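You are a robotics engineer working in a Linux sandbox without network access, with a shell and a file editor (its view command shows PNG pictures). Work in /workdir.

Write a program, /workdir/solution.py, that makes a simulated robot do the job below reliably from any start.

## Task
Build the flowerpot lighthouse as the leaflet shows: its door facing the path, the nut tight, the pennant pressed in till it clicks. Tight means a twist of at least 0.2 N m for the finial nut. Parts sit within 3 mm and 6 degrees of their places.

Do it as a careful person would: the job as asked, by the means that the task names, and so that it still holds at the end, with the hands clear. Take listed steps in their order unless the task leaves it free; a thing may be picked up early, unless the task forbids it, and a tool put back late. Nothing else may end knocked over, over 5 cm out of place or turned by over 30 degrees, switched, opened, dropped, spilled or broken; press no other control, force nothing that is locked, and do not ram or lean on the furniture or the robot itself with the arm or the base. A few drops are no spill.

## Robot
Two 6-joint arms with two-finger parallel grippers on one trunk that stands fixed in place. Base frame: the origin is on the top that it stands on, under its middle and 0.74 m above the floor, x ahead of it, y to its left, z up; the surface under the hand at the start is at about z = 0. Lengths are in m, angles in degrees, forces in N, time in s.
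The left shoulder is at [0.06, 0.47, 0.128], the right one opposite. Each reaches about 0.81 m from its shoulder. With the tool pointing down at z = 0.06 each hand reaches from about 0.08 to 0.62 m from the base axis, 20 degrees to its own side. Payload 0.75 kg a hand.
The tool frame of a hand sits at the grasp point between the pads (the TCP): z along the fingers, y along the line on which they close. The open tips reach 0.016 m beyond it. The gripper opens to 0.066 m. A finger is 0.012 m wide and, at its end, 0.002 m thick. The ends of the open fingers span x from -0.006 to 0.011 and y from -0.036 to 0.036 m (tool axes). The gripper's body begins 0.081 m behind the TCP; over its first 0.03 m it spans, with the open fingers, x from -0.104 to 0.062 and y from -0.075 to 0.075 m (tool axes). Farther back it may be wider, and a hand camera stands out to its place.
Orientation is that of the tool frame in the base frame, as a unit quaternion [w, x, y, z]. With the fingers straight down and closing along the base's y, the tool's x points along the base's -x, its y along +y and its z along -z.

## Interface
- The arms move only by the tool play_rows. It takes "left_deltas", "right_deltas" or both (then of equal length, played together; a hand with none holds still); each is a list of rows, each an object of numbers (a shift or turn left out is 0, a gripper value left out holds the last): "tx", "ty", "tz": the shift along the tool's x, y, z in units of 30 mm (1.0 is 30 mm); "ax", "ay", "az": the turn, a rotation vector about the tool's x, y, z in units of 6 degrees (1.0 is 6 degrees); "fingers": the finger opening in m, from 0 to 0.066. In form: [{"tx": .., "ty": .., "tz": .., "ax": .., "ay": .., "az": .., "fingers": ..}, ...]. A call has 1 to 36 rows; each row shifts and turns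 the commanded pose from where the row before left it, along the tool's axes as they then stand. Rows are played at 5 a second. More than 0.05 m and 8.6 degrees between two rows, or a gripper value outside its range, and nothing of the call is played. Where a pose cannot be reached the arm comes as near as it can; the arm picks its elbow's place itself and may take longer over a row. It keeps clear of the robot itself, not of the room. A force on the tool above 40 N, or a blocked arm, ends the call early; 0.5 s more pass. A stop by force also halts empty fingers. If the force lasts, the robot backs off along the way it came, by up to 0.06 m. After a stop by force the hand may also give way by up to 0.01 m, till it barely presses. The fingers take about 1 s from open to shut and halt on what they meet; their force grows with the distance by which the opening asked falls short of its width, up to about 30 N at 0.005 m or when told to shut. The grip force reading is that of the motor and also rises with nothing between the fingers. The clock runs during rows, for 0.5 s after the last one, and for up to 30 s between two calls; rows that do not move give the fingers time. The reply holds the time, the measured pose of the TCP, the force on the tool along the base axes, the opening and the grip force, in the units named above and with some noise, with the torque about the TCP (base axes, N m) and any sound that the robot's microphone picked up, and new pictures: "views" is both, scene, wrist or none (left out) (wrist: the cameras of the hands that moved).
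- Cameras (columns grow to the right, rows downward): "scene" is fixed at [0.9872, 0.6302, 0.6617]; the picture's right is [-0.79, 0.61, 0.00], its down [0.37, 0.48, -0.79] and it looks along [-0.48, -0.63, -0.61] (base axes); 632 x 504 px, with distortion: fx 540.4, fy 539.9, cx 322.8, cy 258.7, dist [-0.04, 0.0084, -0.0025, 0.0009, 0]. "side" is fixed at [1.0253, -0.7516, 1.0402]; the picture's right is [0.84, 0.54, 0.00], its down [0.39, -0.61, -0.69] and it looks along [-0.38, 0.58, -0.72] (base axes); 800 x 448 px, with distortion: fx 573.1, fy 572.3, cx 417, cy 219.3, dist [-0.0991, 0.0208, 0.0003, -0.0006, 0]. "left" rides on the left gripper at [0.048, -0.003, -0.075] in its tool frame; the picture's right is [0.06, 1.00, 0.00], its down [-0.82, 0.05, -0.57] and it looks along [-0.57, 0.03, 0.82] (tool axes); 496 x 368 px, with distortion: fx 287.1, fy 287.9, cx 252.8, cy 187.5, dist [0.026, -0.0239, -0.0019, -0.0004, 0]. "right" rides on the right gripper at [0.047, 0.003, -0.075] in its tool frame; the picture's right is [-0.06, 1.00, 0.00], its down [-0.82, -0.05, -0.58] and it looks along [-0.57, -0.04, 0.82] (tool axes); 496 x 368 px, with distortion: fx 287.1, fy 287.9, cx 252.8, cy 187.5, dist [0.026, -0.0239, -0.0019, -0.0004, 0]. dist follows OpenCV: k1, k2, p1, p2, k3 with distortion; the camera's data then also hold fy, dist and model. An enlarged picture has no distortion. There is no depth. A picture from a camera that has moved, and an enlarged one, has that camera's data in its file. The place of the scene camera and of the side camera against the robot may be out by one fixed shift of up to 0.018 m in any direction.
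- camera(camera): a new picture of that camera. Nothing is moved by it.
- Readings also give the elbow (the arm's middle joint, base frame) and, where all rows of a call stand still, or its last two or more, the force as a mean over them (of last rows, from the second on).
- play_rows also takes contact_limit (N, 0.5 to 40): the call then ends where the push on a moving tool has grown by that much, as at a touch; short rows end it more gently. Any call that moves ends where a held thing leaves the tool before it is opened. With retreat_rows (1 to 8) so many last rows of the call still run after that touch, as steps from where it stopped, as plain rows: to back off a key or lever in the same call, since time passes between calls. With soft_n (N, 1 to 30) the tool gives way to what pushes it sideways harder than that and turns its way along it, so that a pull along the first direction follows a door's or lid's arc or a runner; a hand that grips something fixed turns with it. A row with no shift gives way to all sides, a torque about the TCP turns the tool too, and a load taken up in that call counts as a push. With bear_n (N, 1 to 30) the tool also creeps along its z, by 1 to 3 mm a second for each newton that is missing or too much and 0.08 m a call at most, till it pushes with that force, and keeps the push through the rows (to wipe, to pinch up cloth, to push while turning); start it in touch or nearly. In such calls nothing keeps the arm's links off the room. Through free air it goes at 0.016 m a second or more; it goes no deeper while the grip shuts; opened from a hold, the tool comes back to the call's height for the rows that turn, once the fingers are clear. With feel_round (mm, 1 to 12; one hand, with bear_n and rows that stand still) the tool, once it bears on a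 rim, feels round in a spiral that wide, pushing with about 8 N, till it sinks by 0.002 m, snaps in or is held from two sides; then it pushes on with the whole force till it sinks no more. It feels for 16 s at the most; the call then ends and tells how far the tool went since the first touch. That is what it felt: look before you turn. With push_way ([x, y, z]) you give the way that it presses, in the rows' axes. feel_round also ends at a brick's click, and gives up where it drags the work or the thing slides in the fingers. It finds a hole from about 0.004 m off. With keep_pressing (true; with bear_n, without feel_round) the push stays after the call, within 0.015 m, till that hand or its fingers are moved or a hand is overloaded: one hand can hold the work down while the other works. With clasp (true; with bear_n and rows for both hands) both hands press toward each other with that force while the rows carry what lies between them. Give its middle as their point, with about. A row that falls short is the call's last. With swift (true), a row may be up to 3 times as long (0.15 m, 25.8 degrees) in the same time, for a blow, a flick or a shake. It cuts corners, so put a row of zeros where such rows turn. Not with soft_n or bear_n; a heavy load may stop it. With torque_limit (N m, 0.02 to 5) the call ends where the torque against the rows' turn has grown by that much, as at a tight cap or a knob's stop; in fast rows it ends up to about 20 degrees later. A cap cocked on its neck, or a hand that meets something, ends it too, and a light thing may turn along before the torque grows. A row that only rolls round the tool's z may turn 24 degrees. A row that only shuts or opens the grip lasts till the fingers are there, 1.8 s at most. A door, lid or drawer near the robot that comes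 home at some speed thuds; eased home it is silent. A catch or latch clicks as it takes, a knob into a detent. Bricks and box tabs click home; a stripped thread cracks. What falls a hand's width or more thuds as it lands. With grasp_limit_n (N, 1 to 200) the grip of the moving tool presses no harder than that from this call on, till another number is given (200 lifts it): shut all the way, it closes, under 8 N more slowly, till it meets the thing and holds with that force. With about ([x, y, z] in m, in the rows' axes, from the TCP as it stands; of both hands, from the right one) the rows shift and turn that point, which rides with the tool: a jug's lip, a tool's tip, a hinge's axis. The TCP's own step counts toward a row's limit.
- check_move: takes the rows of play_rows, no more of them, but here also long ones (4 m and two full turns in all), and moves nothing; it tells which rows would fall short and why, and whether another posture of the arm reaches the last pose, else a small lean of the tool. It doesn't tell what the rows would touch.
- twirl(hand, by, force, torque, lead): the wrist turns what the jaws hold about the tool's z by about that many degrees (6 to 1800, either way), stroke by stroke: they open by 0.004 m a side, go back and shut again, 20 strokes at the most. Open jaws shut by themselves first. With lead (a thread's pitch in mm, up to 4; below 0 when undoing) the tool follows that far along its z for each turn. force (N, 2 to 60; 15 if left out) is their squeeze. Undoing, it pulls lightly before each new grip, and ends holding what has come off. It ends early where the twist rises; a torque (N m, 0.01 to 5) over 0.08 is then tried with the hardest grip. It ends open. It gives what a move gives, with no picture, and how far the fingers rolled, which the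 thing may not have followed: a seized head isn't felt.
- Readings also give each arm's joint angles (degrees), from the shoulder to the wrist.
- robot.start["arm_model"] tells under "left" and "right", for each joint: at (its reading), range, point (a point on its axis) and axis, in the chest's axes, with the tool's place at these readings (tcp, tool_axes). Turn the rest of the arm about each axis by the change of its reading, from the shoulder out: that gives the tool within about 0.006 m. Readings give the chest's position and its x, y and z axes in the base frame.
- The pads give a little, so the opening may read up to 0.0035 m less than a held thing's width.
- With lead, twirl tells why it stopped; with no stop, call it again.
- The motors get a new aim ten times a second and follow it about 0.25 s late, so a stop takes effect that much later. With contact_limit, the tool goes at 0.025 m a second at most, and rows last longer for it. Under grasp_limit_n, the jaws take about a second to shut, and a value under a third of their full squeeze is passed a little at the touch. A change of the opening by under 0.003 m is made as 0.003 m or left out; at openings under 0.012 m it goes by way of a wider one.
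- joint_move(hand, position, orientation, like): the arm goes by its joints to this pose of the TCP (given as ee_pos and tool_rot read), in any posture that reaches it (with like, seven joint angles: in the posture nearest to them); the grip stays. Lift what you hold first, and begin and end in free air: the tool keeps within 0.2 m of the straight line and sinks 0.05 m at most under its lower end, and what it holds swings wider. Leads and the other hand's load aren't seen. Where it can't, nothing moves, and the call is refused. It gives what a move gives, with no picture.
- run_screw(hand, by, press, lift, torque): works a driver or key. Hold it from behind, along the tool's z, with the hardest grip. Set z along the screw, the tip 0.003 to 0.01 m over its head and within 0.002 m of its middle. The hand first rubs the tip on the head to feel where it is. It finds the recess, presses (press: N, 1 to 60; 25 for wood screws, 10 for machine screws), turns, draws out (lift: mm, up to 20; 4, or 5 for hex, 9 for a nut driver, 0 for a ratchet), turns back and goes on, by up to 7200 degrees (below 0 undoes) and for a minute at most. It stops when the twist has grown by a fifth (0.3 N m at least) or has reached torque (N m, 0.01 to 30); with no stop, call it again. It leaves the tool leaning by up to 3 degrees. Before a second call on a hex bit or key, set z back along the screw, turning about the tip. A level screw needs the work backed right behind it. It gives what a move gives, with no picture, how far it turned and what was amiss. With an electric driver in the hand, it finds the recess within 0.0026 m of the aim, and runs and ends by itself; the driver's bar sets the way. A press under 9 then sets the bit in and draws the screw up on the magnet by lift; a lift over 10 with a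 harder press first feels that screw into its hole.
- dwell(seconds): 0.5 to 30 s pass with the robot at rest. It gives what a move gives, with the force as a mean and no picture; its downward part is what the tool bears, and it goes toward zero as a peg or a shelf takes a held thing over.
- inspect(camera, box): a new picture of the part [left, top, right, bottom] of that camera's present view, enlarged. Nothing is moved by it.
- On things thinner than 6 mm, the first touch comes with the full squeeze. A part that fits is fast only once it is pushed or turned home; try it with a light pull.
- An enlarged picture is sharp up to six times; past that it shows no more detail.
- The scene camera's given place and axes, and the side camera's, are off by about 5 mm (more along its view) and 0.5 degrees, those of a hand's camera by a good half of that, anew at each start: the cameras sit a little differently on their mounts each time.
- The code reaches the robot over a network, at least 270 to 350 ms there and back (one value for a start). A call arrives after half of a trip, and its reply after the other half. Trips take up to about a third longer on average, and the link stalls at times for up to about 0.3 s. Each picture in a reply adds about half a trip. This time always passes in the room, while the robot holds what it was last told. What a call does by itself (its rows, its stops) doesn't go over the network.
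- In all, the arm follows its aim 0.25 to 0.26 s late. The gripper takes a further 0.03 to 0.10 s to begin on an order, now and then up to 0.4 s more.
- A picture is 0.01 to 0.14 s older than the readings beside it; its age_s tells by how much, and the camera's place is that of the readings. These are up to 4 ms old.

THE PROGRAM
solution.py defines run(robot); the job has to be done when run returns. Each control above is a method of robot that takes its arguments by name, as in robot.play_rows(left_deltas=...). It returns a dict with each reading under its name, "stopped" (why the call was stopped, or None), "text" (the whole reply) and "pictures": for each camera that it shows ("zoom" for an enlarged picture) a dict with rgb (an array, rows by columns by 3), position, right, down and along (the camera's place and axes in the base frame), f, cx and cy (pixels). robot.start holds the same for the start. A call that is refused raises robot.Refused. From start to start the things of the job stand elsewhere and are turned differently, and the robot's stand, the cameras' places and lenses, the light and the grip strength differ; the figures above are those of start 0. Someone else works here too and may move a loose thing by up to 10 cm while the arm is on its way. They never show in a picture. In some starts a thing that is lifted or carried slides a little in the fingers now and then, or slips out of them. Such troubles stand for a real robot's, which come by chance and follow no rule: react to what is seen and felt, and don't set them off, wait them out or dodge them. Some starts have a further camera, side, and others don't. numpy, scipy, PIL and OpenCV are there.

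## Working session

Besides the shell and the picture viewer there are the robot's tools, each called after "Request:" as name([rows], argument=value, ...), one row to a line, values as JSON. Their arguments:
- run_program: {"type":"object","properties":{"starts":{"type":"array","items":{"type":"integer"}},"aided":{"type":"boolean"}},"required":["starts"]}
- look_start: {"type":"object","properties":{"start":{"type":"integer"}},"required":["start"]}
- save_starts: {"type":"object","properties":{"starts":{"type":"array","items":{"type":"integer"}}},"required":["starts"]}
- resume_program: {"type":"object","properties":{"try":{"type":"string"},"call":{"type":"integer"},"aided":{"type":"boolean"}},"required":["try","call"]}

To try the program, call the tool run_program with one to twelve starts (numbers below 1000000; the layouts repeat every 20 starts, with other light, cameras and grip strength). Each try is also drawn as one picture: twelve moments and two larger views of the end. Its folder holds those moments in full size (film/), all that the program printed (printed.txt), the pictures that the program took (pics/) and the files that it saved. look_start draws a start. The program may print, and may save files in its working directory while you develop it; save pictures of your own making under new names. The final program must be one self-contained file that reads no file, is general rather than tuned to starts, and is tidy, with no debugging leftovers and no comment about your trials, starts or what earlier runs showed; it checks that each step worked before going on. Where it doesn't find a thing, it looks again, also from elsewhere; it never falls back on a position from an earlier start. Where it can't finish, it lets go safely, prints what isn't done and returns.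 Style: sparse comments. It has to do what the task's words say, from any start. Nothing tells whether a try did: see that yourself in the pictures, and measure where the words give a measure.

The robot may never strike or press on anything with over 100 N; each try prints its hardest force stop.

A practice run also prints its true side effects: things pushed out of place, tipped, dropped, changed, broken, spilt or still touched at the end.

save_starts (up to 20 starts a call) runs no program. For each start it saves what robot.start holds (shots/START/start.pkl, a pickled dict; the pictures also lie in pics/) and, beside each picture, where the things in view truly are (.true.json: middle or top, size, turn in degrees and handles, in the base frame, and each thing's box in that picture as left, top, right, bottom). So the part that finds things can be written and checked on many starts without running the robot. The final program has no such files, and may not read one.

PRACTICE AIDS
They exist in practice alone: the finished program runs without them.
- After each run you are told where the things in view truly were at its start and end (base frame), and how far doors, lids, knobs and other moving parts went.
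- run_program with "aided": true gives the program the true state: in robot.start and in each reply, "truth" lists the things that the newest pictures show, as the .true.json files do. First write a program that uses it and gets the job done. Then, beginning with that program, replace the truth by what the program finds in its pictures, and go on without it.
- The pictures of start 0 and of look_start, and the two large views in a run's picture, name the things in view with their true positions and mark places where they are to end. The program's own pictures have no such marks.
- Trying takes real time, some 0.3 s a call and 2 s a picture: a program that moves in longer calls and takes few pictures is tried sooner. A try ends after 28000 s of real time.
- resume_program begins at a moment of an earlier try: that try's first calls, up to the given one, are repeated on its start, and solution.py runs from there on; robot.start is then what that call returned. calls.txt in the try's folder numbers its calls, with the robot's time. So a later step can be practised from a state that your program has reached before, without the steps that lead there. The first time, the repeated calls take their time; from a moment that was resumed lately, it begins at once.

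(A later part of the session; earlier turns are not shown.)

```bash
cd /workdir; cat src/a_geom.py src/b_shapes.py
```

```text
"""Builds the flowerpot lighthouse with two leaning hands, guided by shape models fitted to the pictures."""
import functools
import itertools

import cv2
import numpy as np
from scipy.linalg import block_diag
from scipy.spatial import ConvexHull
from scipy.spatial.transform import Rotation

cv2.setNumThreads(1)
MM, DEG = 1e-3, np.pi / 180
UP = np.array([0.0, 0.0, 1.0])
RNG = np.random.default_rng(0)
norm, inv = np.linalg.norm, np.linalg.inv


class Trouble(Exception):
    """A step did not work out."""


# ---------------------------------------------------------------- poses

def plane_turn(angle, i, j):
    R = np.zeros(np.shape(angle) + (3, 3))
    R[..., i, i] = R[..., j, j] = np.cos(angle)
    R[..., j, i] = np.sin(angle)
    R[..., i, j], R[..., 3 - i - j, 3 - i - j] = -R[..., j, i], 1
    return R


def ry(angle):
    return plane_turn(angle, 2, 0)


def rz(angle):
    return plane_turn(angle, 0, 1)


def pose(R=np.eye(3), p=(0, 0, 0)):
    M = np.zeros(np.shape(R)[:-2] + (4, 4))
    M[..., :3, :3], M[..., :3, 3], M[..., 3, 3] = R, p, 1
    return M


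def rot(v):
    return cv2.Rodrigues(np.asarray(v, float))[0]


def rotvec(R):
    return Rotation.from_matrix(R).as_rotvec()


def unit(v):
    return v / (norm(v, axis=-1, keepdims=True) + 1e-12)


def wrap(a):
    return (a + np.pi) % (2 * np.pi) - np.pi


def carry(M, points):
    return points @ M[:3, :3].T + M[:3, 3]


def shifted(M, d):
    return pose(M[..., :3, :3], M[..., :3, 3] + d)


def nudged(M, d):
    """M shifted by d[:3] and turned about its own origin by d[3:], both in base axes."""
    return pose(rot(d[3:]) @ M[:3, :3], M[:3, 3] + d[:3])


def gap(A, B):
    """The nudge that takes A to B."""
    return np.r_[B[:3, 3] - A[:3, 3], rotvec(B[:3, :3] @ A[:3, :3].T)]


def turned_about(M, R, point):
    return pose(R @ M[:3, :3], point + R @ (M[:3, 3] - point))


def swing(a, b):
    """The shortest rotation that takes direction a to direction b."""
    axis = np.cross(a, b)
    if norm(axis) < 1e-9 and a @ b < 0:
        axis = np.cross(a, [0.6, 0.8, 0.01]) * 1e-6
    return rot(unit(axis) * np.arctan2(norm(axis), a @ b))


def tilt_of(M):
    return np.arccos(np.clip(M[2, 2], -1, 1))


def yaw_of(M):
    R = swing(M[:3, 2], UP) @ M[:3, :3]
    return np.arctan2(R[1, 0], R[0, 0])


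def grid(xs, ys, step, z=0):
    return np.array([(x, y, z) for x in np.arange(*xs, step) for y in np.arange(*ys, step)])


def spread(shift, turn):
    """Standard deviations of a nudge, from mm and degrees."""
    return np.r_[np.ones(3) * shift * MM, np.ones(3) * turn * DEG]


# ---------------------------------------------------------------- shapes

class Lathe:
    """A solid of revolution; rows of (radius, height, paint up to the next row) in mm run anticlockwise."""
    CELL, RIM = 0.25 * MM, 3 * MM

    def __init__(self, rows, at=(0, 0, 0)):
        self.rz = np.array([r[:2] for r in rows], float) * MM
        self.paint = [r[2] for r in rows]
        self.at = np.array(at, float) * MM
        self.step = np.roll(self.rz, -1, 0) - self.rz
        self.normal = unit(self.step[:, ::-1] * [1, -1])
        self.real = self.rz[:, 0] + np.roll(self.rz[:, 0], -1) > 0
        bend = np.sum(self.normal * np.roll(self.normal, 1, 0), 1)
        self.crease = (bend < np.cos(38 * DEG)) | (np.array(self.paint) != np.roll(self.paint, 1))
        self.low = np.array([0, self.rz[:, 1].min() - self.RIM])
        self.field = None
        r = self.rz[:, 0].max()
        self.box = self.at + [[-r, -r, self.rz[:, 1].min()], [r, r, self.rz[:, 1].max()]]

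    def distance(self, points):
        if self.field is None:
            size = np.ceil((self.rz.max(0) + self.RIM - self.low) / self.CELL).astype(int) + 1
            grid = self.low + np.stack(np.indices(size), -1) * self.CELL
            near, inside = np.full(size, 1.0), np.zeros(size, bool)
            for a, d in zip(self.rz[self.real], self.step[self.real]):
                t = np.clip((grid - a) @ d / (d @ d), 0, 1)
                near = np.minimum(near, norm(grid - a - t[..., None] * d, axis=-1))
                if d[1]:
                    t = (grid[..., 1] + 1e-7 - a[1]) / d[1]
                    inside ^= (t >= 0) & (t < 1) & (a[0] + t * d[0] > grid[..., 0])
            self.field = np.where(inside, -near, near).astype(np.float32)
        p = points - self.at
        i = np.hypot(p[..., 0], p[..., 1]) / self.CELL
        j = (p[..., 2] - self.low[1]) / self.CELL
        ic, jc = np.minimum(i, self.field.shape[0] - 1), np.clip(j, 0, self.field.shape[1] - 1)
        return self.field[(ic + 0.5).astype(int), (jc + 0.5).astype(int)] + np.hypot(i - ic, j - jc) * self.CELL

    def outline(self, eye, pitch):
        eye = eye - self.at
        reach, side = np.hypot(eye[0], eye[1]) + 1e-9, np.arctan2(eye[1], eye[0])
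        points, tangents = [], []
        for k, (r, z) in enumerate(self.rz):
            if r > 0:
                n = int(np.clip(2 * np.pi * r / pitch, 10, 120))
                a = (np.arange(n) + 0.37 * k) * 2 * np.pi / n
                f0, f1 = (m[0] * (reach * np.cos(a - side) - r) + m[1] * (eye[2] - z) > 0
                          for m in self.normal[[k - 1, k]])
                a = a[(f0 | f1) if self.crease[k] else (f0 != f1)]
                points.append(np.c_[r * np.cos(a), r * np.sin(a), 0 * a + z])
                tangents.append(np.c_[-np.sin(a), np.cos(a), 0 * a])
            (nr, nz), (dr, dz) = self.normal[k], self.step[k]
            if self.real[k] and nr > 0.05 and abs(c := (nr * r - nz * (eye[2] - z)) / (nr * reach)) < 1:
                n = int(np.hypot(dr, dz) / pitch + 0.6)
                t = (np.arange(n) + 0.5) / max(n, 1)
                for a in (side - np.arccos(c), side + np.arccos(c)):
                    points.append(np.c_[(r + t * dr) * np.cos(a), (r + t * dr) * np.sin(a), z + t * dz])
                    tangents.append(np.tile(unit(np.array([dr * np.cos(a), dr * np.sin(a), dz])), (n, 1)))
        return np.vstack(points) + self.at, np.vstack(tangents)

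    def skin(self, pitch):
        for k in np.flatnonzero(self.real):
            n = int(norm(self.step[k]) / pitch + 1)
            for r, z in self.rz[k] + np.outer((np.arange(n) + 0.5) / n, self.step[k]):
                m = int(2 * np.pi * r / pitch + 3)
                a = (np.arange(m) + z / pitch * 0.4) * 2 * np.pi / m
                out = np.c_[np.cos(a), np.sin(a), 0 * a]
                yield self.at + out * r + UP * z, out * self.normal[k, 0] + UP * self.normal[k, 1], self.paint[k]


class Block:
    """A convex solid, from its corners in mm."""

    def __init__(self, corners, paint):
        self.corners, self.paint = np.array(corners, float) * MM, paint
        hull = ConvexHull(self.corners)
        self.faces = [(self.corners[s], e[:3]) for s, e in zip(hull.simplices, hull.equations)]
        self.planes = np.unique(hull.equations.round(7), axis=0)
        edges = [(np.delete(s, k), hull.equations[[i, j], :3]) for i, s in enumerate(hull.simplices)
                 for k, j in enumerate(hull.neighbors[i]) if i < j]
        self.edges = [(self.corners[ends], n) for ends, n in edges if n[0] @ n[1] < 0.999]
        self.box = np.array([self.corners.min(0), self.corners.max(0)])

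    def distance(self, points):
        return (points @ self.planes[:, :3].T + self.planes[:, 3]).max(-1)

    def outline(self, eye, pitch):
        points, tangents = [np.zeros((0, 3))], [np.zeros((0, 3))]
        for (a, b), normals in self.edges:
            front = normals @ (eye - a) > 0
            if front.sum() == 1 or front.all() and normals[0] @ normals[1] < 0.85:
                n = int(norm(b - a) / pitch + 0.4)
                points.append(a + np.outer((np.arange(n) + 0.5) / max(n, 1), b - a))
                tangents.append(np.tile(unit(b - a), (n, 1)))
        return np.vstack(points), np.vstack(tangents)

    def skin(self, pitch):
        for (a, b, c), normal in self.faces:
            n = int(norm(np.cross(b - a, c - a)) / 2 / pitch ** 2 + 1)
            u = (0.5 + np.outer(np.arange(n) + 1, [0.7549, 0.5698])) % 1
            u[u.sum(1) > 1] = 1 - u[u.sum(1) > 1]
            yield a + u @ [b - a, c - a], np.tile(normal, (n, 1)), self.paint


class Mark:
    """A painted line on a surface, from its points in mm."""

    def __init__(self, points, normal):
        self.points, self.normal = np.array(points, float) * MM, np.array(normal, float)

    def outline(self, eye, pitch):
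        steps = np.diff(self.points, axis=0)
        run = np.r_[0, np.cumsum(norm(steps, axis=1))]
        at = np.arange(pitch / 2, run[-1], pitch)
        if unit(eye - self.points[0]) @ self.normal < 0.25:
            at = at[:0]
        k = np.searchsorted(run, at) - 1
        return self.points[k] + unit(steps[k]) * (at - run[k])[:, None], unit(steps[k])


class Shape:
    def __init__(self, *solids, marks=(), clear=False):
        self.solids, self.marks, self.clear = solids, tuple(marks), clear
        boxes = np.array([s.box for s in solids])
        self.box = np.array([boxes[:, 0].min(0), boxes[:, 1].max(0)])
        self.middle, self.size = self.box.mean(0), norm(self.box[1] - self.box[0]) / 2
        self.skins = {}

    def distance(self, points):
        return np.min([s.distance(points) for s in self.solids], 0)

    def outline(self, eye, pitch):
        return [np.vstack(x) for x in zip(*(s.outline(eye, pitch) for s in self.solids + self.marks))]

    def skin(self, pitch):
        """Points, normals and paints all over the surface."""
        if pitch not in self.skins:
            rows = [row for s in self.solids for row in s.skin(pitch)]
            points, normals = np.vstack([r[0] for r in rows]), np.vstack([r[1] for r in rows])
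            paints = np.concatenate([[r[2]] * len(r[0]) for r in rows])
            bare = self.distance(points + normals * 0.5 * MM) > 0
            self.skins[pitch] = points[bare], normals[bare], paints[bare]
        return self.skins[pitch]

    def hides(self, points, eye, depth=0.3 * MM):
        hidden = np.zeros(len(points), bool)
        ray = unit(eye - points) + 1e-12
        for solid in () if self.clear else self.solids:
            ends = (solid.box[:, None] + np.array([depth, -depth])[:, None, None] - points) / ray
            near = np.maximum(ends.min(0).max(1), 0.5 * MM if depth > 0 else 2.5 * MM)
            far = np.minimum(ends.max(0).min(1), norm(eye - points, axis=1))
            k = np.flatnonzero((far > near) & ~hidden)
            if len(k):
                t = near[k, None] + (far - near)[k, None] * np.linspace(0.02, 1, 40) ** 1.2
                hidden[k] = (solid.distance(points[k, None] + t[..., None] * ray[k, None]) < -depth).any(1)
        return hidden


def brick(xs, ys, zs, paint="black"):
    return Block(list(itertools.product(xs, ys, zs)), paint)


def oval(x, y, z, a, b):
    t = np.linspace(0, 2 * np.pi, 25)
    return Mark(np.c_[x + a * np.cos(t), y + b * np.sin(t), z + 0 * t], UP)


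def turned(paint, *rows, at=(0, 0, 0)):
    return Lathe([(*row, paint)[:3] for row in rows], at)


def pot(height, rim, top, paint, rim_paint, marks=()):
    band = top + 4 * (rim - 1.8 - top) / (height - 9.6)
    return Shape(turned("clay", (rim - 5, 0), (rim, 0, rim_paint), (rim, 9.6, rim_paint), (rim - 1.8, 9.6, paint),
                        (band, height - 4), (top, height), (4.6, height), (4.6, height - 4), (top - 3, height - 4)),
                 marks=marks)


def on_large_pot(x, z):
    return x, -np.sqrt((38.6 - (z - 9.6) * 0.227) ** 2 - x * x), z


def window(y):
    return Mark([(-6, y, 12), (6, y, 12), (6, y, 22), (-6, y, 22), (-6, y, 12)], (0, np.sign(y), 0))


DOOR = Mark([on_large_pot(x, z) for x, z in ((-9.4, 11), (-9.4, 35), (-8, 38.7), (-4.4, 40.2), (4.4, 40.2),
                                             (8, 38.7), (9.4, 35), (9.4, 11))], (0, -1, 0.2))
PLATE, ROD_TOP, BOARD = 22 * MM, 230 * MM, 8 * MM
TREE_HOLE, HUT_PLACE = np.array([-69.5, -18.5, 22]) * MM, np.array([71, -12, 22]) * MM
SHAPES = {
    "base": Shape(brick((-100, 100), (-72, 72), (0, 22), "green"),
                  turned("steel", (0, 22), (3.9, 22), (3.9, 229.2), (3.1, 230), (0, 230)),
                  *[turned("cream", (0, 0), (3, 0), (3, 8.2), (2, 9.2), (0, 9.2), at=(71, y, 22)) for y in (1, -25)],
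                  marks=[oval(-69.5, -18.5, 22, 5.4, 5.4), oval(-1, -46.4, 22, 10, 3.9),
                         oval(1.2, -55.7, 22, 10, 3.9), oval(-1, -65.1, 22, 10, 3.9)]),
    "large": pot(62, 40, 26.4, "white", "black", [DOOR]),
    "medium": pot(54, 35, 22.9, "red", "red"),
    "small": pot(46, 30, 19.3, "white", "white"),
    "spacer": Shape(turned("cream", (6.1, 0), (9.5, 0), (9.5, 38), (6.1, 38), (4.6, 36.5), (4.6, 1.5))),
    "saucer": Shape(turned("black", (4.6, 0), (29, 0), (29, 13.5), (25.1, 13.5), (25.1, 4.5), (4.6, 4.5))),
    "bead": Shape(turned("yellow", (6.1, 0), (9, 0), (11.4, 5), (11.4, 17), (9, 22), (6.1, 22), (4.6, 20.5),
                         (4.6, 1.5))),
    "tube": Shape(turned("brass", (16, 0), (19.2, 0), (19.2, 3, "glass"), (19.2, 29), (19.2, 32), (16, 32, "glass")),
                  clear=True),
    "roof": Shape(turned("red", (4.6, 0), (15, 0), (15, 3), (25, 3), (25, 11), (4.6, 17.2))),
    "tree": Shape(turned("pine", (0, 0, "cream"), (3.9, 0, "cream"), (3.9, 10, "brown"), (4.8, 10, "brown"),
                         (4.8, 17), (9.7, 17), (13, 20), (13, 30), (9.1, 38.7), (10.5, 39), (1, 62), (0, 62))),
    "nut": Shape(turned("brass", (4.5, 0), (12.9, 0), (12.9, 11), (8, 11), (8, 26), (5.4, 26), (4.2, 24.8),
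                        (4.2, 1))),
    "pennant": Shape(turned("brass", (0, 0), (2.9, 0), (3.9, 1), (3.9, 11), (6.5, 11), (6.5, 22), (2.7, 25),
                            (2.7, 48), (0, 48)),
                     Block([(x, y, z) for x, z in ((2.7, 31), (2.7, 47), (29, 39)) for y in (-0.6, 0.6)], "blue")),
    "hut": Shape(brick((-16, 16), (-24.5, 24.5), (0, 26), "wood"),
                 Block([(x, y, z) for x, z in ((-16, 26), (16, 26), (0, 39)) for y in (-24.7, 24.7)], "blue")),
    "board": Shape(brick((-120, 120), (-140, 140), (0, 8), "wood")),
    "leaflet": Shape(Block([(x, y, z) for x in (-210, 210) for y, z in ((-96, 0), (96, 0), (42, 265))], "white")),
    "rack": Shape(brick((-65, 65), (-14, 14), (0, 15), "brown")),
}


def finger(side):
    blade = ((-1.4, 0, 16), (-1.4, 1, 16), (8.2, 0, 16), (8.2, 1, 16), (-26.7, 7.2, -56), (-26.7, 26.5, -56),
             (-20.7, 24.3, -39), (19, 6.4, -36.2), (19, 24.3, -36.2), (19, 7.2, -60), (19, 26.5, -60))
    lobe = [(x, y, z) for x, z in ((19, -36), (27, -43), (30.5, -50), (27, -58), (10, -60)) for y in (7.2, 26.5)]
    foot = list(itertools.product((-18, 18), (7.2, 24.5), (-79, -60)))
    return Shape(*[Block(np.array(corners) * (1, side, 1), "black") for corners in (blade, lobe, foot)])


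def prism(outline, half_width):
    return Block([(x, y, z) for x, z in outline for y in (-half_width, half_width)], "black")


FINGERS = {side: finger(side) for side in (-1, 1)}
FINGER_TIP = np.array([[-1.4, 0, 16], [8.2, 0, 16]]) * MM
PALM = Shape(brick((-18, 18), (-76, 76), (-103, -79)), brick((-31, 27), (-22, 22), (-140, -90)),
             prism(((-102, -102), (-112, -127), (-76, -146), (-64, -122)), 22),
             prism(((-76, -146), (-64, -118), (-31, -112), (-31, -142)), 18),
             prism(((40, -81), (50, -71), (64, -80), (55, -95), (27, -90)), 12),
             brick((-27, 27), (-30, 30), (-225, -140)))
LINKS = {1: Shape(brick((-22, 22), (-32, 32), (-25, 270)), brick((-22, 85), (-32, 32), (270, 325))),
         2: Shape(brick((-24, 24), (-32, 32), (0, 200))), 3: Shape(brick((-24, 24), (-30, 30), (0, 110)))}
```

```bash
cd /workdir; cat src/c_vision.py
```

```text
# ---------------------------------------------------------------- fitting shapes to pictures

class Frame:
    """The pose of a camera, of a hand or, with a shape, of a thing; it rides along with its parent."""

    def __init__(self, at, shape=None, name="", parent=None):
        self.shape, self.name, self.parent = shape, name, parent
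        self.pose = at

    @property
    def pose(self):
        return self.parent.pose @ self.local if self.parent else self.local

    @pose.setter
    def pose(self, at):
        self.local = inv(self.parent.pose) @ at if self.parent else np.array(at)

    @property
    def middle(self):
        return carry(self.pose, self.shape.middle) if self.shape else self.pose[:3, 3]

    def ride(self, parent):
        at, self.parent = self.pose, parent
        self.pose = at

    def lineage(self):
        return [self] + (self.parent.lineage() if self.parent else [])

    def distance(self, points):
        at = self.pose
        return self.shape.distance((points - at[:3, 3]) @ at[:3, :3])


def covariance(sigma, axes=np.eye(3), lever=np.zeros(3)):
    """The covariance of a frame's nudge, from standard deviations along some axes at a point away from its origin."""
    T = np.block([[axes, np.cross(lever, axes.T).T], [np.zeros((3, 3)), axes]]) * sigma
    return T @ T.T


def camera_pose(picture):
    axes = np.c_[picture["right"], picture["down"], picture["along"]]
    return pose(Rotation.from_matrix(axes).as_matrix(), picture["position"])


class View:
    """An undistorted picture, its camera's frame and the things that are known to stand in the way."""

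    def __init__(self, picture, camera, screens=()):
        self.camera, self.screens = camera, list(screens)
        self.f = np.array([picture["f"], picture.get("fy", picture["f"])])
        self.c = np.array([picture["cx"], picture["cy"]])
        self.rgb = np.ascontiguousarray(picture["rgb"])
        if picture.get("dist") is not None:
            K = np.array([[self.f[0], 0, self.c[0]], [0, self.f[1], self.c[1]], [0, 0, 1]])
            self.rgb = cv2.undistort(self.rgb, K, np.array(picture["dist"], float))
        self.size = np.array(self.rgb.shape[1::-1])
        self.cache = {}

    @property
    def eye(self):
        return self.camera.pose[:3, 3]

    def local(self, points):
        return (points - self.eye) @ self.camera.pose[:3, :3]

    def project(self, points):
        p = self.local(points)
        return p[..., :2] / np.maximum(p[..., 2:], 1e-3) * self.f + self.c

    def ray(self, pixel):
        return unit(self.camera.pose[:3, :3] @ np.r_[(pixel - self.c) / self.f, 1])

    def on_level(self, pixel, z):
        ray = self.ray(pixel)
        return self.eye + ray * (z - self.eye[2]) / ray[2]

    def shows(self, points, margin=3):
        u = self.project(points)
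        return ((u > margin) & (u < self.size - 1 - margin)).all(-1) & (self.local(points)[..., 2] > 0.02)

    def pixel(self, point):
        """The width of a pixel at that point."""
        return max(self.local(point)[2], 0.04) / self.f[0]

    def tone(self):
        """Log brightness and two colour differences, so that an edge counts alike in light and shade."""
        if "tone" not in self.cache:
            rgb = cv2.GaussianBlur(self.rgb.astype(np.float32), (0, 0), 0.8)
            mix = np.array([[0.3, 0.45, 0.25], [0.8, -0.8, 0], [0.35, 0.35, -0.7]], np.float32)
            self.cache["tone"] = cv2.transform(np.log(rgb + 0.25 * rgb.mean() + 5), mix)
        return self.cache["tone"]

    def edge_maps(self, level):
        """Edge strength in eight directions, widened and shrunk by 2 ** level."""
        if level not in self.cache:
            if level == 0:
                gx, gy = (cv2.Sobel(self.tone(), cv2.CV_32F, *d, scale=1 / 8) for d in ((1, 0), (0, 1)))
                xx, xy, yy = (cv2.transform(a * b, np.ones((1, 3))) for a, b in ((gx, gx), (gx, gy), (gy, gy)))
                power = xx + yy + 1e-9
                strength = power / (power + self.faint() ** 2)
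                c2, s2 = (xx - yy) / power, 2 * xy / power
                maps = [strength * np.maximum(c2 * np.float32(np.cos(a)) + s2 * np.float32(np.sin(a)), 0)
                        for a in np.arange(8) * np.pi / 4]
            else:
                maps = [cv2.pyrDown(cv2.dilate(m, np.ones((3, 3)))) for m in self.edge_maps(level - 1)]
            self.cache[level] = np.array(maps) if level else (np.array(maps) * 255).astype(np.uint8)
        return self.cache[level]

    def faint(self):
        """The step in tone per pixel that just stands out from the grain."""
        if "faint" not in self.cache:
            grain = np.median(norm(np.diff(self.tone()[::4], axis=1), axis=2))
            self.cache["faint"] = float(0.012 + 2.5 * grain)
        return self.cache["faint"]

    def unhidden(self, points, things, own=None):
        keep = self.shows(points)
        for thing in list(things) + self.screens:
            k = np.flatnonzero(keep)
            ray, to = unit(points[k] - self.eye), thing.middle - self.eye
            k = k[to @ to - (ray @ to) ** 2 < thing.shape.size ** 2]
            if len(k):
                back = inv(thing.pose)
                depth = 0.3 * MM if thing is own else -0.2 * MM
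                keep[k] = ~thing.shape.hides(carry(back, points[k]), carry(back, self.eye), depth)
        return keep

    def outline(self, thing, others=(), count=260):
        """Points on the visible edges of a thing, and the edges' normals in the picture."""
        if not self.shows(thing.middle, -thing.shape.size / self.pixel(thing.middle)):
            return np.zeros((0, 3)), np.zeros((0, 2))
        pitch = max(3 * self.pixel(thing.middle), thing.shape.size * 16 / count)
        points, tangents = thing.shape.outline(carry(inv(thing.pose), self.eye), pitch)
        points, tangents = carry(thing.pose, points), tangents @ thing.pose[:3, :3].T
        keep = self.unhidden(points, [thing] + [o for o in others if o is not thing], thing)
        keep &= np.abs(np.sum(tangents * unit(points - self.eye), 1)) < 0.97
        points, tangents = points[keep], tangents[keep]
        along = unit(self.project(points + tangents * 1e-4) - self.project(points))
        return points, along[:, ::-1] * [1, -1]

    def find_edges(self, points, normals, reach):
        """For each point the offset in pixels of the likeliest edge along its normal, and how clear that is."""
        steps = np.arange(-np.ceil(reach) - 2, np.ceil(reach) + 3)
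        line = self.project(points)[:, None] + normals[:, None] * steps[:, None]
        across = normals[:, None, ::-1] * [1.3, -1.3]
        tone = sum(cv2.remap(self.tone(), (line + k * across).astype(np.float32), None, cv2.INTER_LINEAR,
                             borderMode=cv2.BORDER_REPLICATE) for k in (-1, 0, 1)) / 3
        slope = norm(tone[:, 2:] - tone[:, :-2], axis=2) / 2
        before, mid, after, steps = slope[:, :-2], slope[:, 1:-1], slope[:, 2:], steps[2:-2]
        clear = mid ** 2 / (mid ** 2 + self.faint() ** 2) * ((mid >= before) & (mid > after))
        best = np.arange(len(points)), np.argmax(clear * mid ** 0.25 * np.exp(-(steps / reach) ** 2), 1)
        fine = (after - before)[best] / (2 * (2 * mid - before - after)[best].clip(1e-6))
        return steps[best[1]] + fine.clip(-0.5, 0.5), clear[best]

    def pull(self, points, normals):
        """How fast each point moves along its normal in the picture as it moves in space."""
        p = self.local(points)
        n = normals * self.f / p[:, 2:]
        return np.c_[n, -np.sum(n * p[:, :2], 1) / p[:, 2]] @ self.camera.pose[:3, :3].T


def sway(frame, thing, view):
    """1 where moving the frame moves the thing in the view, -1 where it moves the camera, else 0."""
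    return (frame in thing.lineage()) - (frame in view.camera.lineage())


def fit(things, views, free, others=(), reaches=(6, 4, 3, 2), means=None):
    """Moves the free frames (frame: spread or covariance of its prior) till the things lie on the views' edges."""
    slot = {frame: slice(6 * k, 6 * k + 6) for k, frame in enumerate(free)}
    means = {frame: frame.local for frame in free} | (means or {})
    prior = block_diag(*[inv(s if s.ndim == 2 else covariance(s)) for s in free.values()])
    for reach in reaches:
        rows, offsets, weights = [np.zeros((0, len(prior)))], [[]], [[]]
        for view, thing in itertools.product(views, things):
            signs = {f: sway(f, thing, view) for f in free}
            if not any(signs.values()):
                continue
            points, normals = view.outline(thing, [*things, *others])
            if len(points) < 6:
                continue
            offset, clear = view.find_edges(points, normals, reach)
            pull, row = view.pull(points, normals), np.zeros((len(points), len(prior)))
            for frame, sign in signs.items():
                if sign:
                    row[:, slot[frame]] = sign * np.c_[pull, np.cross(points - frame.pose[:3, 3], pull)]
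            noise = 0.5 + (0.15 * MM / view.pixel(thing.middle)) ** 2
            rows.append(row)
            offsets.append(offset)
            weights.append(clear / noise / (1 + len(points) / 60))
        J, offset, weight = np.vstack(rows), np.concatenate(offsets), np.concatenate(weights)
        home = np.concatenate([gap(f.pose, f.parent.pose @ means[f] if f.parent else means[f]) for f in free])
        step = np.zeros(len(prior))
        for scale in reach * np.array([1, 0.6, 0.4, 0.3]) + 0.3:
            w = weight / (1 + ((offset - J @ step) / scale) ** 2) ** 2
            H = J.T @ (J * w[:, None]) + prior
            step = np.linalg.solve(H, J.T @ (w * offset) + prior @ home)
        for frame in sorted(free, key=lambda f: -len(f.lineage())):
            frame.pose = nudged(frame.pose, step[slot[frame]])
    doubt = inv(H)
    return {frame: doubt[s, s] for frame, s in slot.items()}


def match(thing, views, others=()):
    """The share of a thing's visible edges that the views bear out, and how many points of them were in view."""
    hits = [np.zeros(0)]
    for view in views:
        points, normals = view.outline(thing, others)
        if len(points):
            offset, clear = view.find_edges(points, normals, 3)
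            hits.append(clear * np.exp(-(offset / (1.2 + 0.25 * MM / view.pixel(thing.middle))) ** 2))
    hits = np.concatenate(hits)
    return hits.sum() / (len(hits) + 10), len(hits)


def hunt(frame, things, views, sigma, others=(), tries=600):
    """A coarse random search for the pose of one frame, a thing's or a camera's."""
    centre, sets = frame.middle, []
    for view in views:
        moving = [t for t in things if sway(frame, t, view)]
        found = [view.outline(t, [*things, *others], 120) for t in moving]
        if sum(len(p) for p, _ in found) > 5:
            points, normals = (np.vstack(x) for x in zip(*found))
            k = RNG.permutation(len(points))[:200]
            bins = np.round(np.arctan2(normals[k, 1], normals[k, 0]) * 8 / np.pi).astype(int) % 8
            pull = [view.pull(points[k], np.tile(axis, (len(k), 1))) for axis in np.eye(2)]
            J = np.array([np.c_[g, np.cross(points[k] - centre, g)] for g in pull]) * sway(frame, moving[0], view)
            sets.append((view, view.project(points[k]).T, (J * sigma).astype(np.float32), bins))
    if not sets:
        return
    cloud = RNG.normal(size=(3 * tries, 6)).astype(np.float32)
    cloud[0], width = 0, 0.4
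    while True:
        score, blur = -0.004 * np.sum(cloud ** 2, 1), 0
        for view, u, J, bins in sets:
            jitter = width * np.sqrt(np.mean(J ** 2) * 6)
            level, blur = int(np.clip(np.log2(jitter / 1.2), 0, 3)), max(blur, jitter)
            maps = view.edge_maps(level)
            x, y = (((u[a] + cloud @ J[a].T) / 2 ** level + 0.5).astype(int).clip(0, maps.shape[2 - a] - 1)
                    for a in (0, 1))
            score += maps[bins, y, x].sum(1) / (255 * sum(len(s[3]) for s in sets))
        best = cloud[np.argsort(-score)[:tries // 25]]
        if blur < 1.2:
            break
        width *= 0.6
        cloud = np.vstack([best, best[RNG.integers(len(best), size=tries)]
                           + (RNG.normal(size=(tries, 6)) * width).astype(np.float32)])
    step = best[0] * sigma
    frame.pose = shifted(turned_about(frame.pose, rot(step[3:]), centre), step[:3])


def locate(frame, things, views, sigma, others=(), rounds=2, enough=0.75):
    """Searches for one frame's pose and fits it; keeps the best of some rounds and tells how well that matches."""
    start, best = frame.local, (-1, frame.local)
    for k in range(rounds + 1):
        frame.local = start
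        if k:
            hunt(frame, things, views, sigma, others)
        fit(things, views, {frame: sigma * 1.5}, others, means={frame: start})
        scores, counts = np.array([match(t, [v for v in views if sway(frame, t, v)], [*things, *others])
                                   for t in things]).T
        best = max(best, (scores @ counts / (counts.sum() + 1e-9), frame.local), key=lambda b: b[0])
        if best[0] > enough:
            break
    frame.local = best[1]
    return best[0]
```

```bash
cd /workdir; cat src/d_arm.py
```

```text
# ---------------------------------------------------------------- the arms

LIMITS = np.array([[-170, -100, 24, -168, -100, -168], [170, 67, 170, 168, 121, 168]]) * DEG
LINK_MASS = (0, 0.8, 0.79, 0.32, 0.41, 0.75)
LINK_MIDDLE = np.array([(0, 0, 0), (20, 0, 200), (0, 0, 105), (0, 0, 50), (0, 0, 47), (-20, 0, -90)]) * MM
UPPER_ARM, WIDE = np.array([0.05955, 0, 0.3]), 0.066


class Chain:
    """An arm's joints, with the small errors that calibration finds."""

    def __init__(self, sign, errors=np.zeros(12)):
        self.sign, self.offsets = sign, errors[:6]
        self.root = nudged(pose(p=(0.06, -sign * 0.47, 0.128)), errors[6:12])

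    def links(self, q):
        q, s = q + self.offsets, self.sign
        steps = (pose(rz(s * q[0])), pose(ry(q[1])), pose(ry(q[2]), UPPER_ARM), pose(rz(s * q[3]), 0.2 * UP),
                 pose(ry(q[4]), 0.1 * UP), pose(rz(s * q[5]), 0.2 * UP))
        return list(itertools.accumulate(steps, np.matmul, initial=self.root))[1:]

    def tool(self, q):
        return self.links(q)[-1]

    def jacobian(self, q):
        links = self.links(q)
        axes = np.array([M[:3, k] * (self.sign if k == 2 else 1) for M, k in zip(links, (2, 1, 1, 2, 1, 2))])
        return np.c_[np.cross(axes, links[-1][:3, 3] - np.array(links)[:, :3, 3]), axes].T

    def weight(self, q):
        """The torque of the arm's own weight on each joint."""
        links, axes = self.links(q), self.jacobian(q)[3:].T
        middles = np.array([carry(M, c) for M, c in zip(links, LINK_MIDDLE)])
        return np.array([np.cross(LINK_MASS[j:] @ (middles[j:] - links[j][:3, 3]), -9.81 * UP) @ axes[j]
                         for j in range(6)])

    def solve(self, M):
        """The joint angles for one tool pose or many, with the forearm rolled least; NaN where out of reach."""
        M = inv(self.root) @ M
        x, y, z = np.moveaxis(M[..., :3, 3] - 0.2 * M[..., :3, 2], -1, 0)
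        upper, crook, span = 0.30585, 0.19595, np.clip(np.sqrt(x * x + y * y + z * z), 0.05, 0.6058)
        waist = np.arctan2(y, x)
        elbow = np.arccos((span ** 2 - upper ** 2 - 0.09) / (0.6 * upper)) + crook
        shoulder = (np.arctan2(np.hypot(x, y), z) - crook
                    - np.arccos((span ** 2 + upper ** 2 - 0.09) / (2 * span * upper)))
        W = ry(-shoulder - elbow) @ rz(-waist) @ M[..., :3, :3]
        roll, twist = np.arctan2(W[..., 1, 2], W[..., 0, 2]), np.arctan2(W[..., 2, 1], -W[..., 2, 0])
        bend, s = np.arccos(W[..., 2, 2].clip(-1, 1)), self.sign
        q = wrap(np.stack([np.stack([s * waist, shoulder, elbow, s * (roll + k * np.pi), bend * (1 - 2 * k),
                                     s * (twist + k * np.pi)], -1) for k in (0, 1)]) - self.offsets)
        cost = np.where(((q > LIMITS[0]) & (q < LIMITS[1])).all(-1), np.abs(q[..., 3]) - 0.5 * np.sign(q[..., 4]), 9)
        return np.where(cost.min(0)[..., None] < 9, np.where((cost[0] < cost[1])[..., None], *q), np.nan)

    def refine(self, M, q, rounds=3):
        """Joint angles near q for a tool pose; at a straight wrist the place is kept rather than the turn."""
        w = 1 / spread(1, 1)
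        for _ in range(rounds):
            J = self.jacobian(q) * w[:, None]
            q = q + np.linalg.solve(J.T @ J + 20 * np.eye(6), J.T @ (gap(self.tool(q), M) * w))
        return q


def leaning(point, heading, lean):
    """A tool pose with the fingers closing level, leaning from straight down toward a heading."""
    return pose(rz(heading) @ ry(np.pi - lean), point)


def eased(length):
    """Shares of a move from row to row, for a move that is so many full rows long."""
    n = int(length + min(length, 2)) + 1
    speed = np.minimum(np.minimum(np.arange(n) + 1, n - np.arange(n)), 3)
    return np.cumsum(speed) / speed.sum()


SAG = np.array([0, 0.13, 0.11, 0.6, 0.35, 0]) * DEG
SLACK = np.array([0.25, 0.55, 0.45, 0.15, 0.1, 0.25]) * DEG
STIFFNESS = np.array([43, 265, 227, 10.4, 37, 10.4])
ERROR_SPREAD = np.r_[[2 * DEG] * 6, spread(6, 0.5), spread(4, 0.6)]


class Arm:
    """One arm with its soft joints, its camera and what it holds."""

    def __init__(self, robot, name):
        self.robot, self.name, self.sign = robot, name, 1 if name == "right" else -1
        self.nominal, self.chain = Chain(self.sign), Chain(self.sign)
        self.errors, self.bias, self.push, self.sightings = np.zeros(18), np.zeros(6), np.zeros(3), []
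        self.hand, self.held = Frame(np.eye(4), PALM, "hand"), None
        self.fingers = {side: Frame(np.eye(4), shape, "finger", self.hand) for side, shape in FINGERS.items()}
        self.links = {k: Frame(np.eye(4), shape, "arm") for k, shape in LINKS.items()}
        self.body = [self.hand, *self.fingers.values(), *self.links.values()]
        self.shoulder = self.nominal.root[:3, 3]
        self.note(robot.start)
        self.aim = self.q + self.droop(self.q)
        self.camera = Frame(camera_pose(robot.start["pictures"][name]), parent=self.hand)
        self.mount, self.mount_seen = self.camera.local, None

    def note(self, reply):
        q = np.delete(reply[self.name + "_joint angles"], 2) * DEG
        J = self.nominal.jacobian(q)[:3]
        miss = reply[self.name + "_ee_pos"] - self.nominal.tool(q)[:3, 3]
        self.q = q + J.T @ np.linalg.solve(J @ J.T + 0.02 * np.eye(3), miss)
        self.opening, self.force, self.moment = (np.array(reply[f"{self.name}_{reading}"])[()]
                                                 for reading in ("opening", "ft_force", "moment"))
        self.arrange(self.q, self.opening)

    def arrange(self, q, opening):
        links = self.chain.links(q)
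        self.hand.local = links[-1]
        for k, link in self.links.items():
            link.local = links[k]
        for side, finger in self.fingers.items():
            finger.local = pose(p=(0, side * opening / 2, 0))

    def bearing(self, point):
        return np.arctan2(point[1] - self.shoulder[1], point[0] - self.shoulder[0])

    def solve(self, M):
        q = self.chain.solve(M)
        return None if np.isnan(q[0]) else q

    # ------------------------------------------------------------ moving

    def droop(self, q):
        return self.bias - SAG * self.nominal.weight(q) + self.push @ self.nominal.jacobian(q)[:3] / STIFFNESS

    def play(self, aims, fingers=None, **limits):
        for k in range(0, len(aims), 36):
            rows = []
            for aim in aims[k:k + 36]:
                step = inv(self.nominal.tool(self.aim)) @ self.nominal.tool(aim)
                step = np.r_[step[:3, 3] / 0.03, rotvec(step[:3, :3]) / (6 * DEG)]
                rows.append(dict(zip(("tx", "ty", "tz", "ax", "ay", "az"), step.tolist())))
                self.aim = aim
            if fingers is not None:
                rows[0]["fingers"] = float(np.clip(fingers, 0, WIDE))
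            reply = self.robot.play_rows(**{self.name + "_deltas": rows}, **limits)
            self.note(reply)
            if reply["stopped"]:
                self.aim = self.q
                self.play([self.q + self.droop(self.q)])
                raise Trouble(f"the {self.name} arm stopped: {reply['stopped']}")

    def anchor(self, q):
        """Sets the commanded pose outright, so that it is known."""
        self.aim = q + self.droop(q)
        M = self.nominal.tool(self.aim)
        self.note(self.robot.joint_move(hand=self.name, position=M[:3, 3].tolist(),
                                        orientation=np.roll(Rotation.from_matrix(M[:3, :3]).as_quat(), 1).tolist(),
                                        like=np.insert(q / DEG, 2, 0).tolist()))

    def follow(self, path, fingers=None, learn=0.6, **limits):
        """Plays joint angles, leading each joint by its sag and friction; in free air it learns what that lacks."""
        way, aims = np.zeros(6), []
        for before, q in zip([self.q, *path], path):
            way = np.clip(way + (q - before) / (0.05 * DEG), -1, 1)
            aims.append(q + self.droop(q) + SLACK * way)
        self.play(aims + [aims[-1]] * 2 + [aims[-1] - 0.7 * SLACK * way], fingers, **limits)
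        miss = self.chain.refine(self.chain.tool(path[-1]), self.q, 1) - self.q
        JOINTS(self, aims[-1], way, path[-1], learn)  # DEV
        self.bias = np.clip(self.bias + learn * np.abs(way) * miss, -1.5 * DEG, 1.5 * DEG)

    def straight(self, goal, pace):
        start, q, path = self.hand.pose, self.q, []
        d = gap(start, goal)
        for t in eased(max(norm(d[:3]) / pace, norm(d[3:]) / (5 * DEG))):
            path.append(q := self.chain.refine(nudged(start, d * t), q))
        return path

    def slide(self, goal, pace=12 * MM, **how):
        self.follow(self.straight(goal, pace), **how)

    def sweep(self, a, b, pace=30 * MM):
        tools = [self.chain.tool(a + (b - a) * t) for t in np.linspace(0, 1, 7)]
        steps = np.array([gap(A, B) for A, B in zip(tools, tools[1:])]) * 6
        rows = max(norm(steps[:, :3], axis=1).max() / pace, norm(steps[:, 3:], axis=1).max() / (6 * DEG),
                   np.abs(b - a).max() / (8 * DEG))
        return [a + (b - a) * t for t in eased(rows)]

    def settle(self, goal, across=0.7 * MM, height=1.5 * MM, turn=1.2 * DEG, point=None, tries=7):
        """Corrects the tool till a point on it is that near its goal; the wrist, which rubs least, does the fine work."""
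        point = np.zeros(3) if point is None else carry(inv(self.hand.pose), point)
        limit = np.r_[across, across, height, [turn] * 3]
        for _ in range(tries):
            at = self.hand.pose
            miss = np.r_[carry(goal, point) - carry(at, point), gap(at, goal)[3:]] / limit
            if max(norm(miss[:2]), abs(miss[2]), norm(miss[3:])) < 1:
                return True
            J = self.chain.jacobian(self.q)
            J[:3] += np.cross(J[3:].T, at[:3, :3] @ point).T
            J /= limit[:, None]
            for joints in ([3, 4], [0, 3, 4, 5], [0, 2, 3, 4, 5], [0, 1, 2, 3, 4, 5]):
                step, part = np.zeros(6), J[:, joints]
                step[joints] = np.linalg.solve(part.T @ part + 30 * np.eye(len(joints)), part.T @ miss)
                if norm(miss - J @ step) < 0.65:
                    break
            self.follow([self.q + step * t for t in eased(norm(miss * limit) / 0.02)])
        return False

    def bear(self, force):
        """Changes the force with which the tool presses on what it rests on, without moving on."""
        steps, aim = eased(norm(force - self.push) / 2), self.aim
        change = (force - self.push) @ self.nominal.jacobian(self.q)[:3] / STIFFNESS
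        self.push = force
        self.play([aim + change * t for t in steps] + [aim + change] * 2)

    def grip(self, opening, force=None):
        self.play([self.aim] * (1 if opening else 3), opening, **({"grasp_limit_n": force} if force else {}))

    # ------------------------------------------------------------ seeing

    def view(self, others=()):
        picture = self.robot.camera(camera=self.name)["pictures"][self.name]
        return View(picture, self.camera, [*self.fingers.values(), *others])

    def calibrate(self):
        """Fits the errors of the joints, the stand and the camera's mount to where the camera was found to be."""
        for _ in range(4):
            chain, mount = Chain(self.sign, self.errors), nudged(self.mount, self.errors[12:])
            terms = []
            if self.mount_seen:
                terms.append((np.eye(6, 18, 12), gap(mount, self.mount_seen[0]), self.mount_seen[1]))
            for q, seen, doubt in self.sightings:
                tool = chain.tool(q)
                eye = tool @ mount
                J = np.hstack([chain.jacobian(q), np.eye(6), block_diag(tool[:3, :3], tool[:3, :3])])
                J[:3, :6] += np.cross(J[3:, :6].T, eye[:3, 3] - tool[:3, 3]).T
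                J[:3, 9:12] = np.cross(np.eye(3), eye[:3, 3] - self.shoulder).T
                terms.append((J, gap(eye, seen), doubt + covariance(spread(0.4, 0.1))))
            H, pull = np.diag(ERROR_SPREAD ** -2), -self.errors * ERROR_SPREAD ** -2
            for J, miss, doubt in terms:
                W = inv(doubt)
                W /= 1 + miss @ W @ miss / 30
                H, pull = H + J.T @ W @ J, pull + J.T @ W @ miss
            self.errors = self.errors + np.linalg.solve(H, pull)
        self.chain, self.camera.local = Chain(self.sign, self.errors), nudged(self.mount, self.errors[12:])
        self.arrange(self.q, self.opening)

    def sighted(self, doubt):
        """Holds for now to where the pictures put the hand, and learns from that if its doubt is given."""
        hand, eye = self.hand.pose, self.camera.pose
        if doubt is not None:
            T = np.eye(6)
            T[:3, 3:] = np.cross(np.eye(3), eye[:3, 3] - hand[:3, 3]).T
            self.sightings.append((self.q, eye, T @ doubt @ T.T))
            self.calibrate()
        self.chain.root = hand @ inv(self.chain.tool(self.q)) @ self.chain.root
        self.arrange(self.q, self.opening)

    def find_fingers(self, view, others):
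        """Fits the camera's mount to the fingers in its picture, open and nearly shut."""
        if len(self.sightings) > 2:
            return
        fingers, axes = list(self.fingers.values()), block_diag(*[self.hand.pose[:3, :3]] * 2)
        self.camera.local, doubt = self.mount_seen or (self.mount, covariance(ERROR_SPREAD[12:]))
        doubt = axes @ doubt @ axes.T
        for opening in (WIDE, 0.024):
            if opening < WIDE:
                self.grip(opening)
                view = self.view()
            start = self.camera.local
            score = locate(self.camera, fingers, [view], np.sqrt(np.diag(doubt)) + spread(0.5, 0.1), rounds=3)
            doubt = fit(fingers, [view], {self.camera: doubt}, (), (3, 2), {self.camera: start})[self.camera]
            LOG(None, "fingers", self, [view], fingers, score, gap(self.mount, self.camera.local))  # DEV
        self.mount_seen = self.camera.local, axes.T @ doubt @ axes
        self.calibrate()
```

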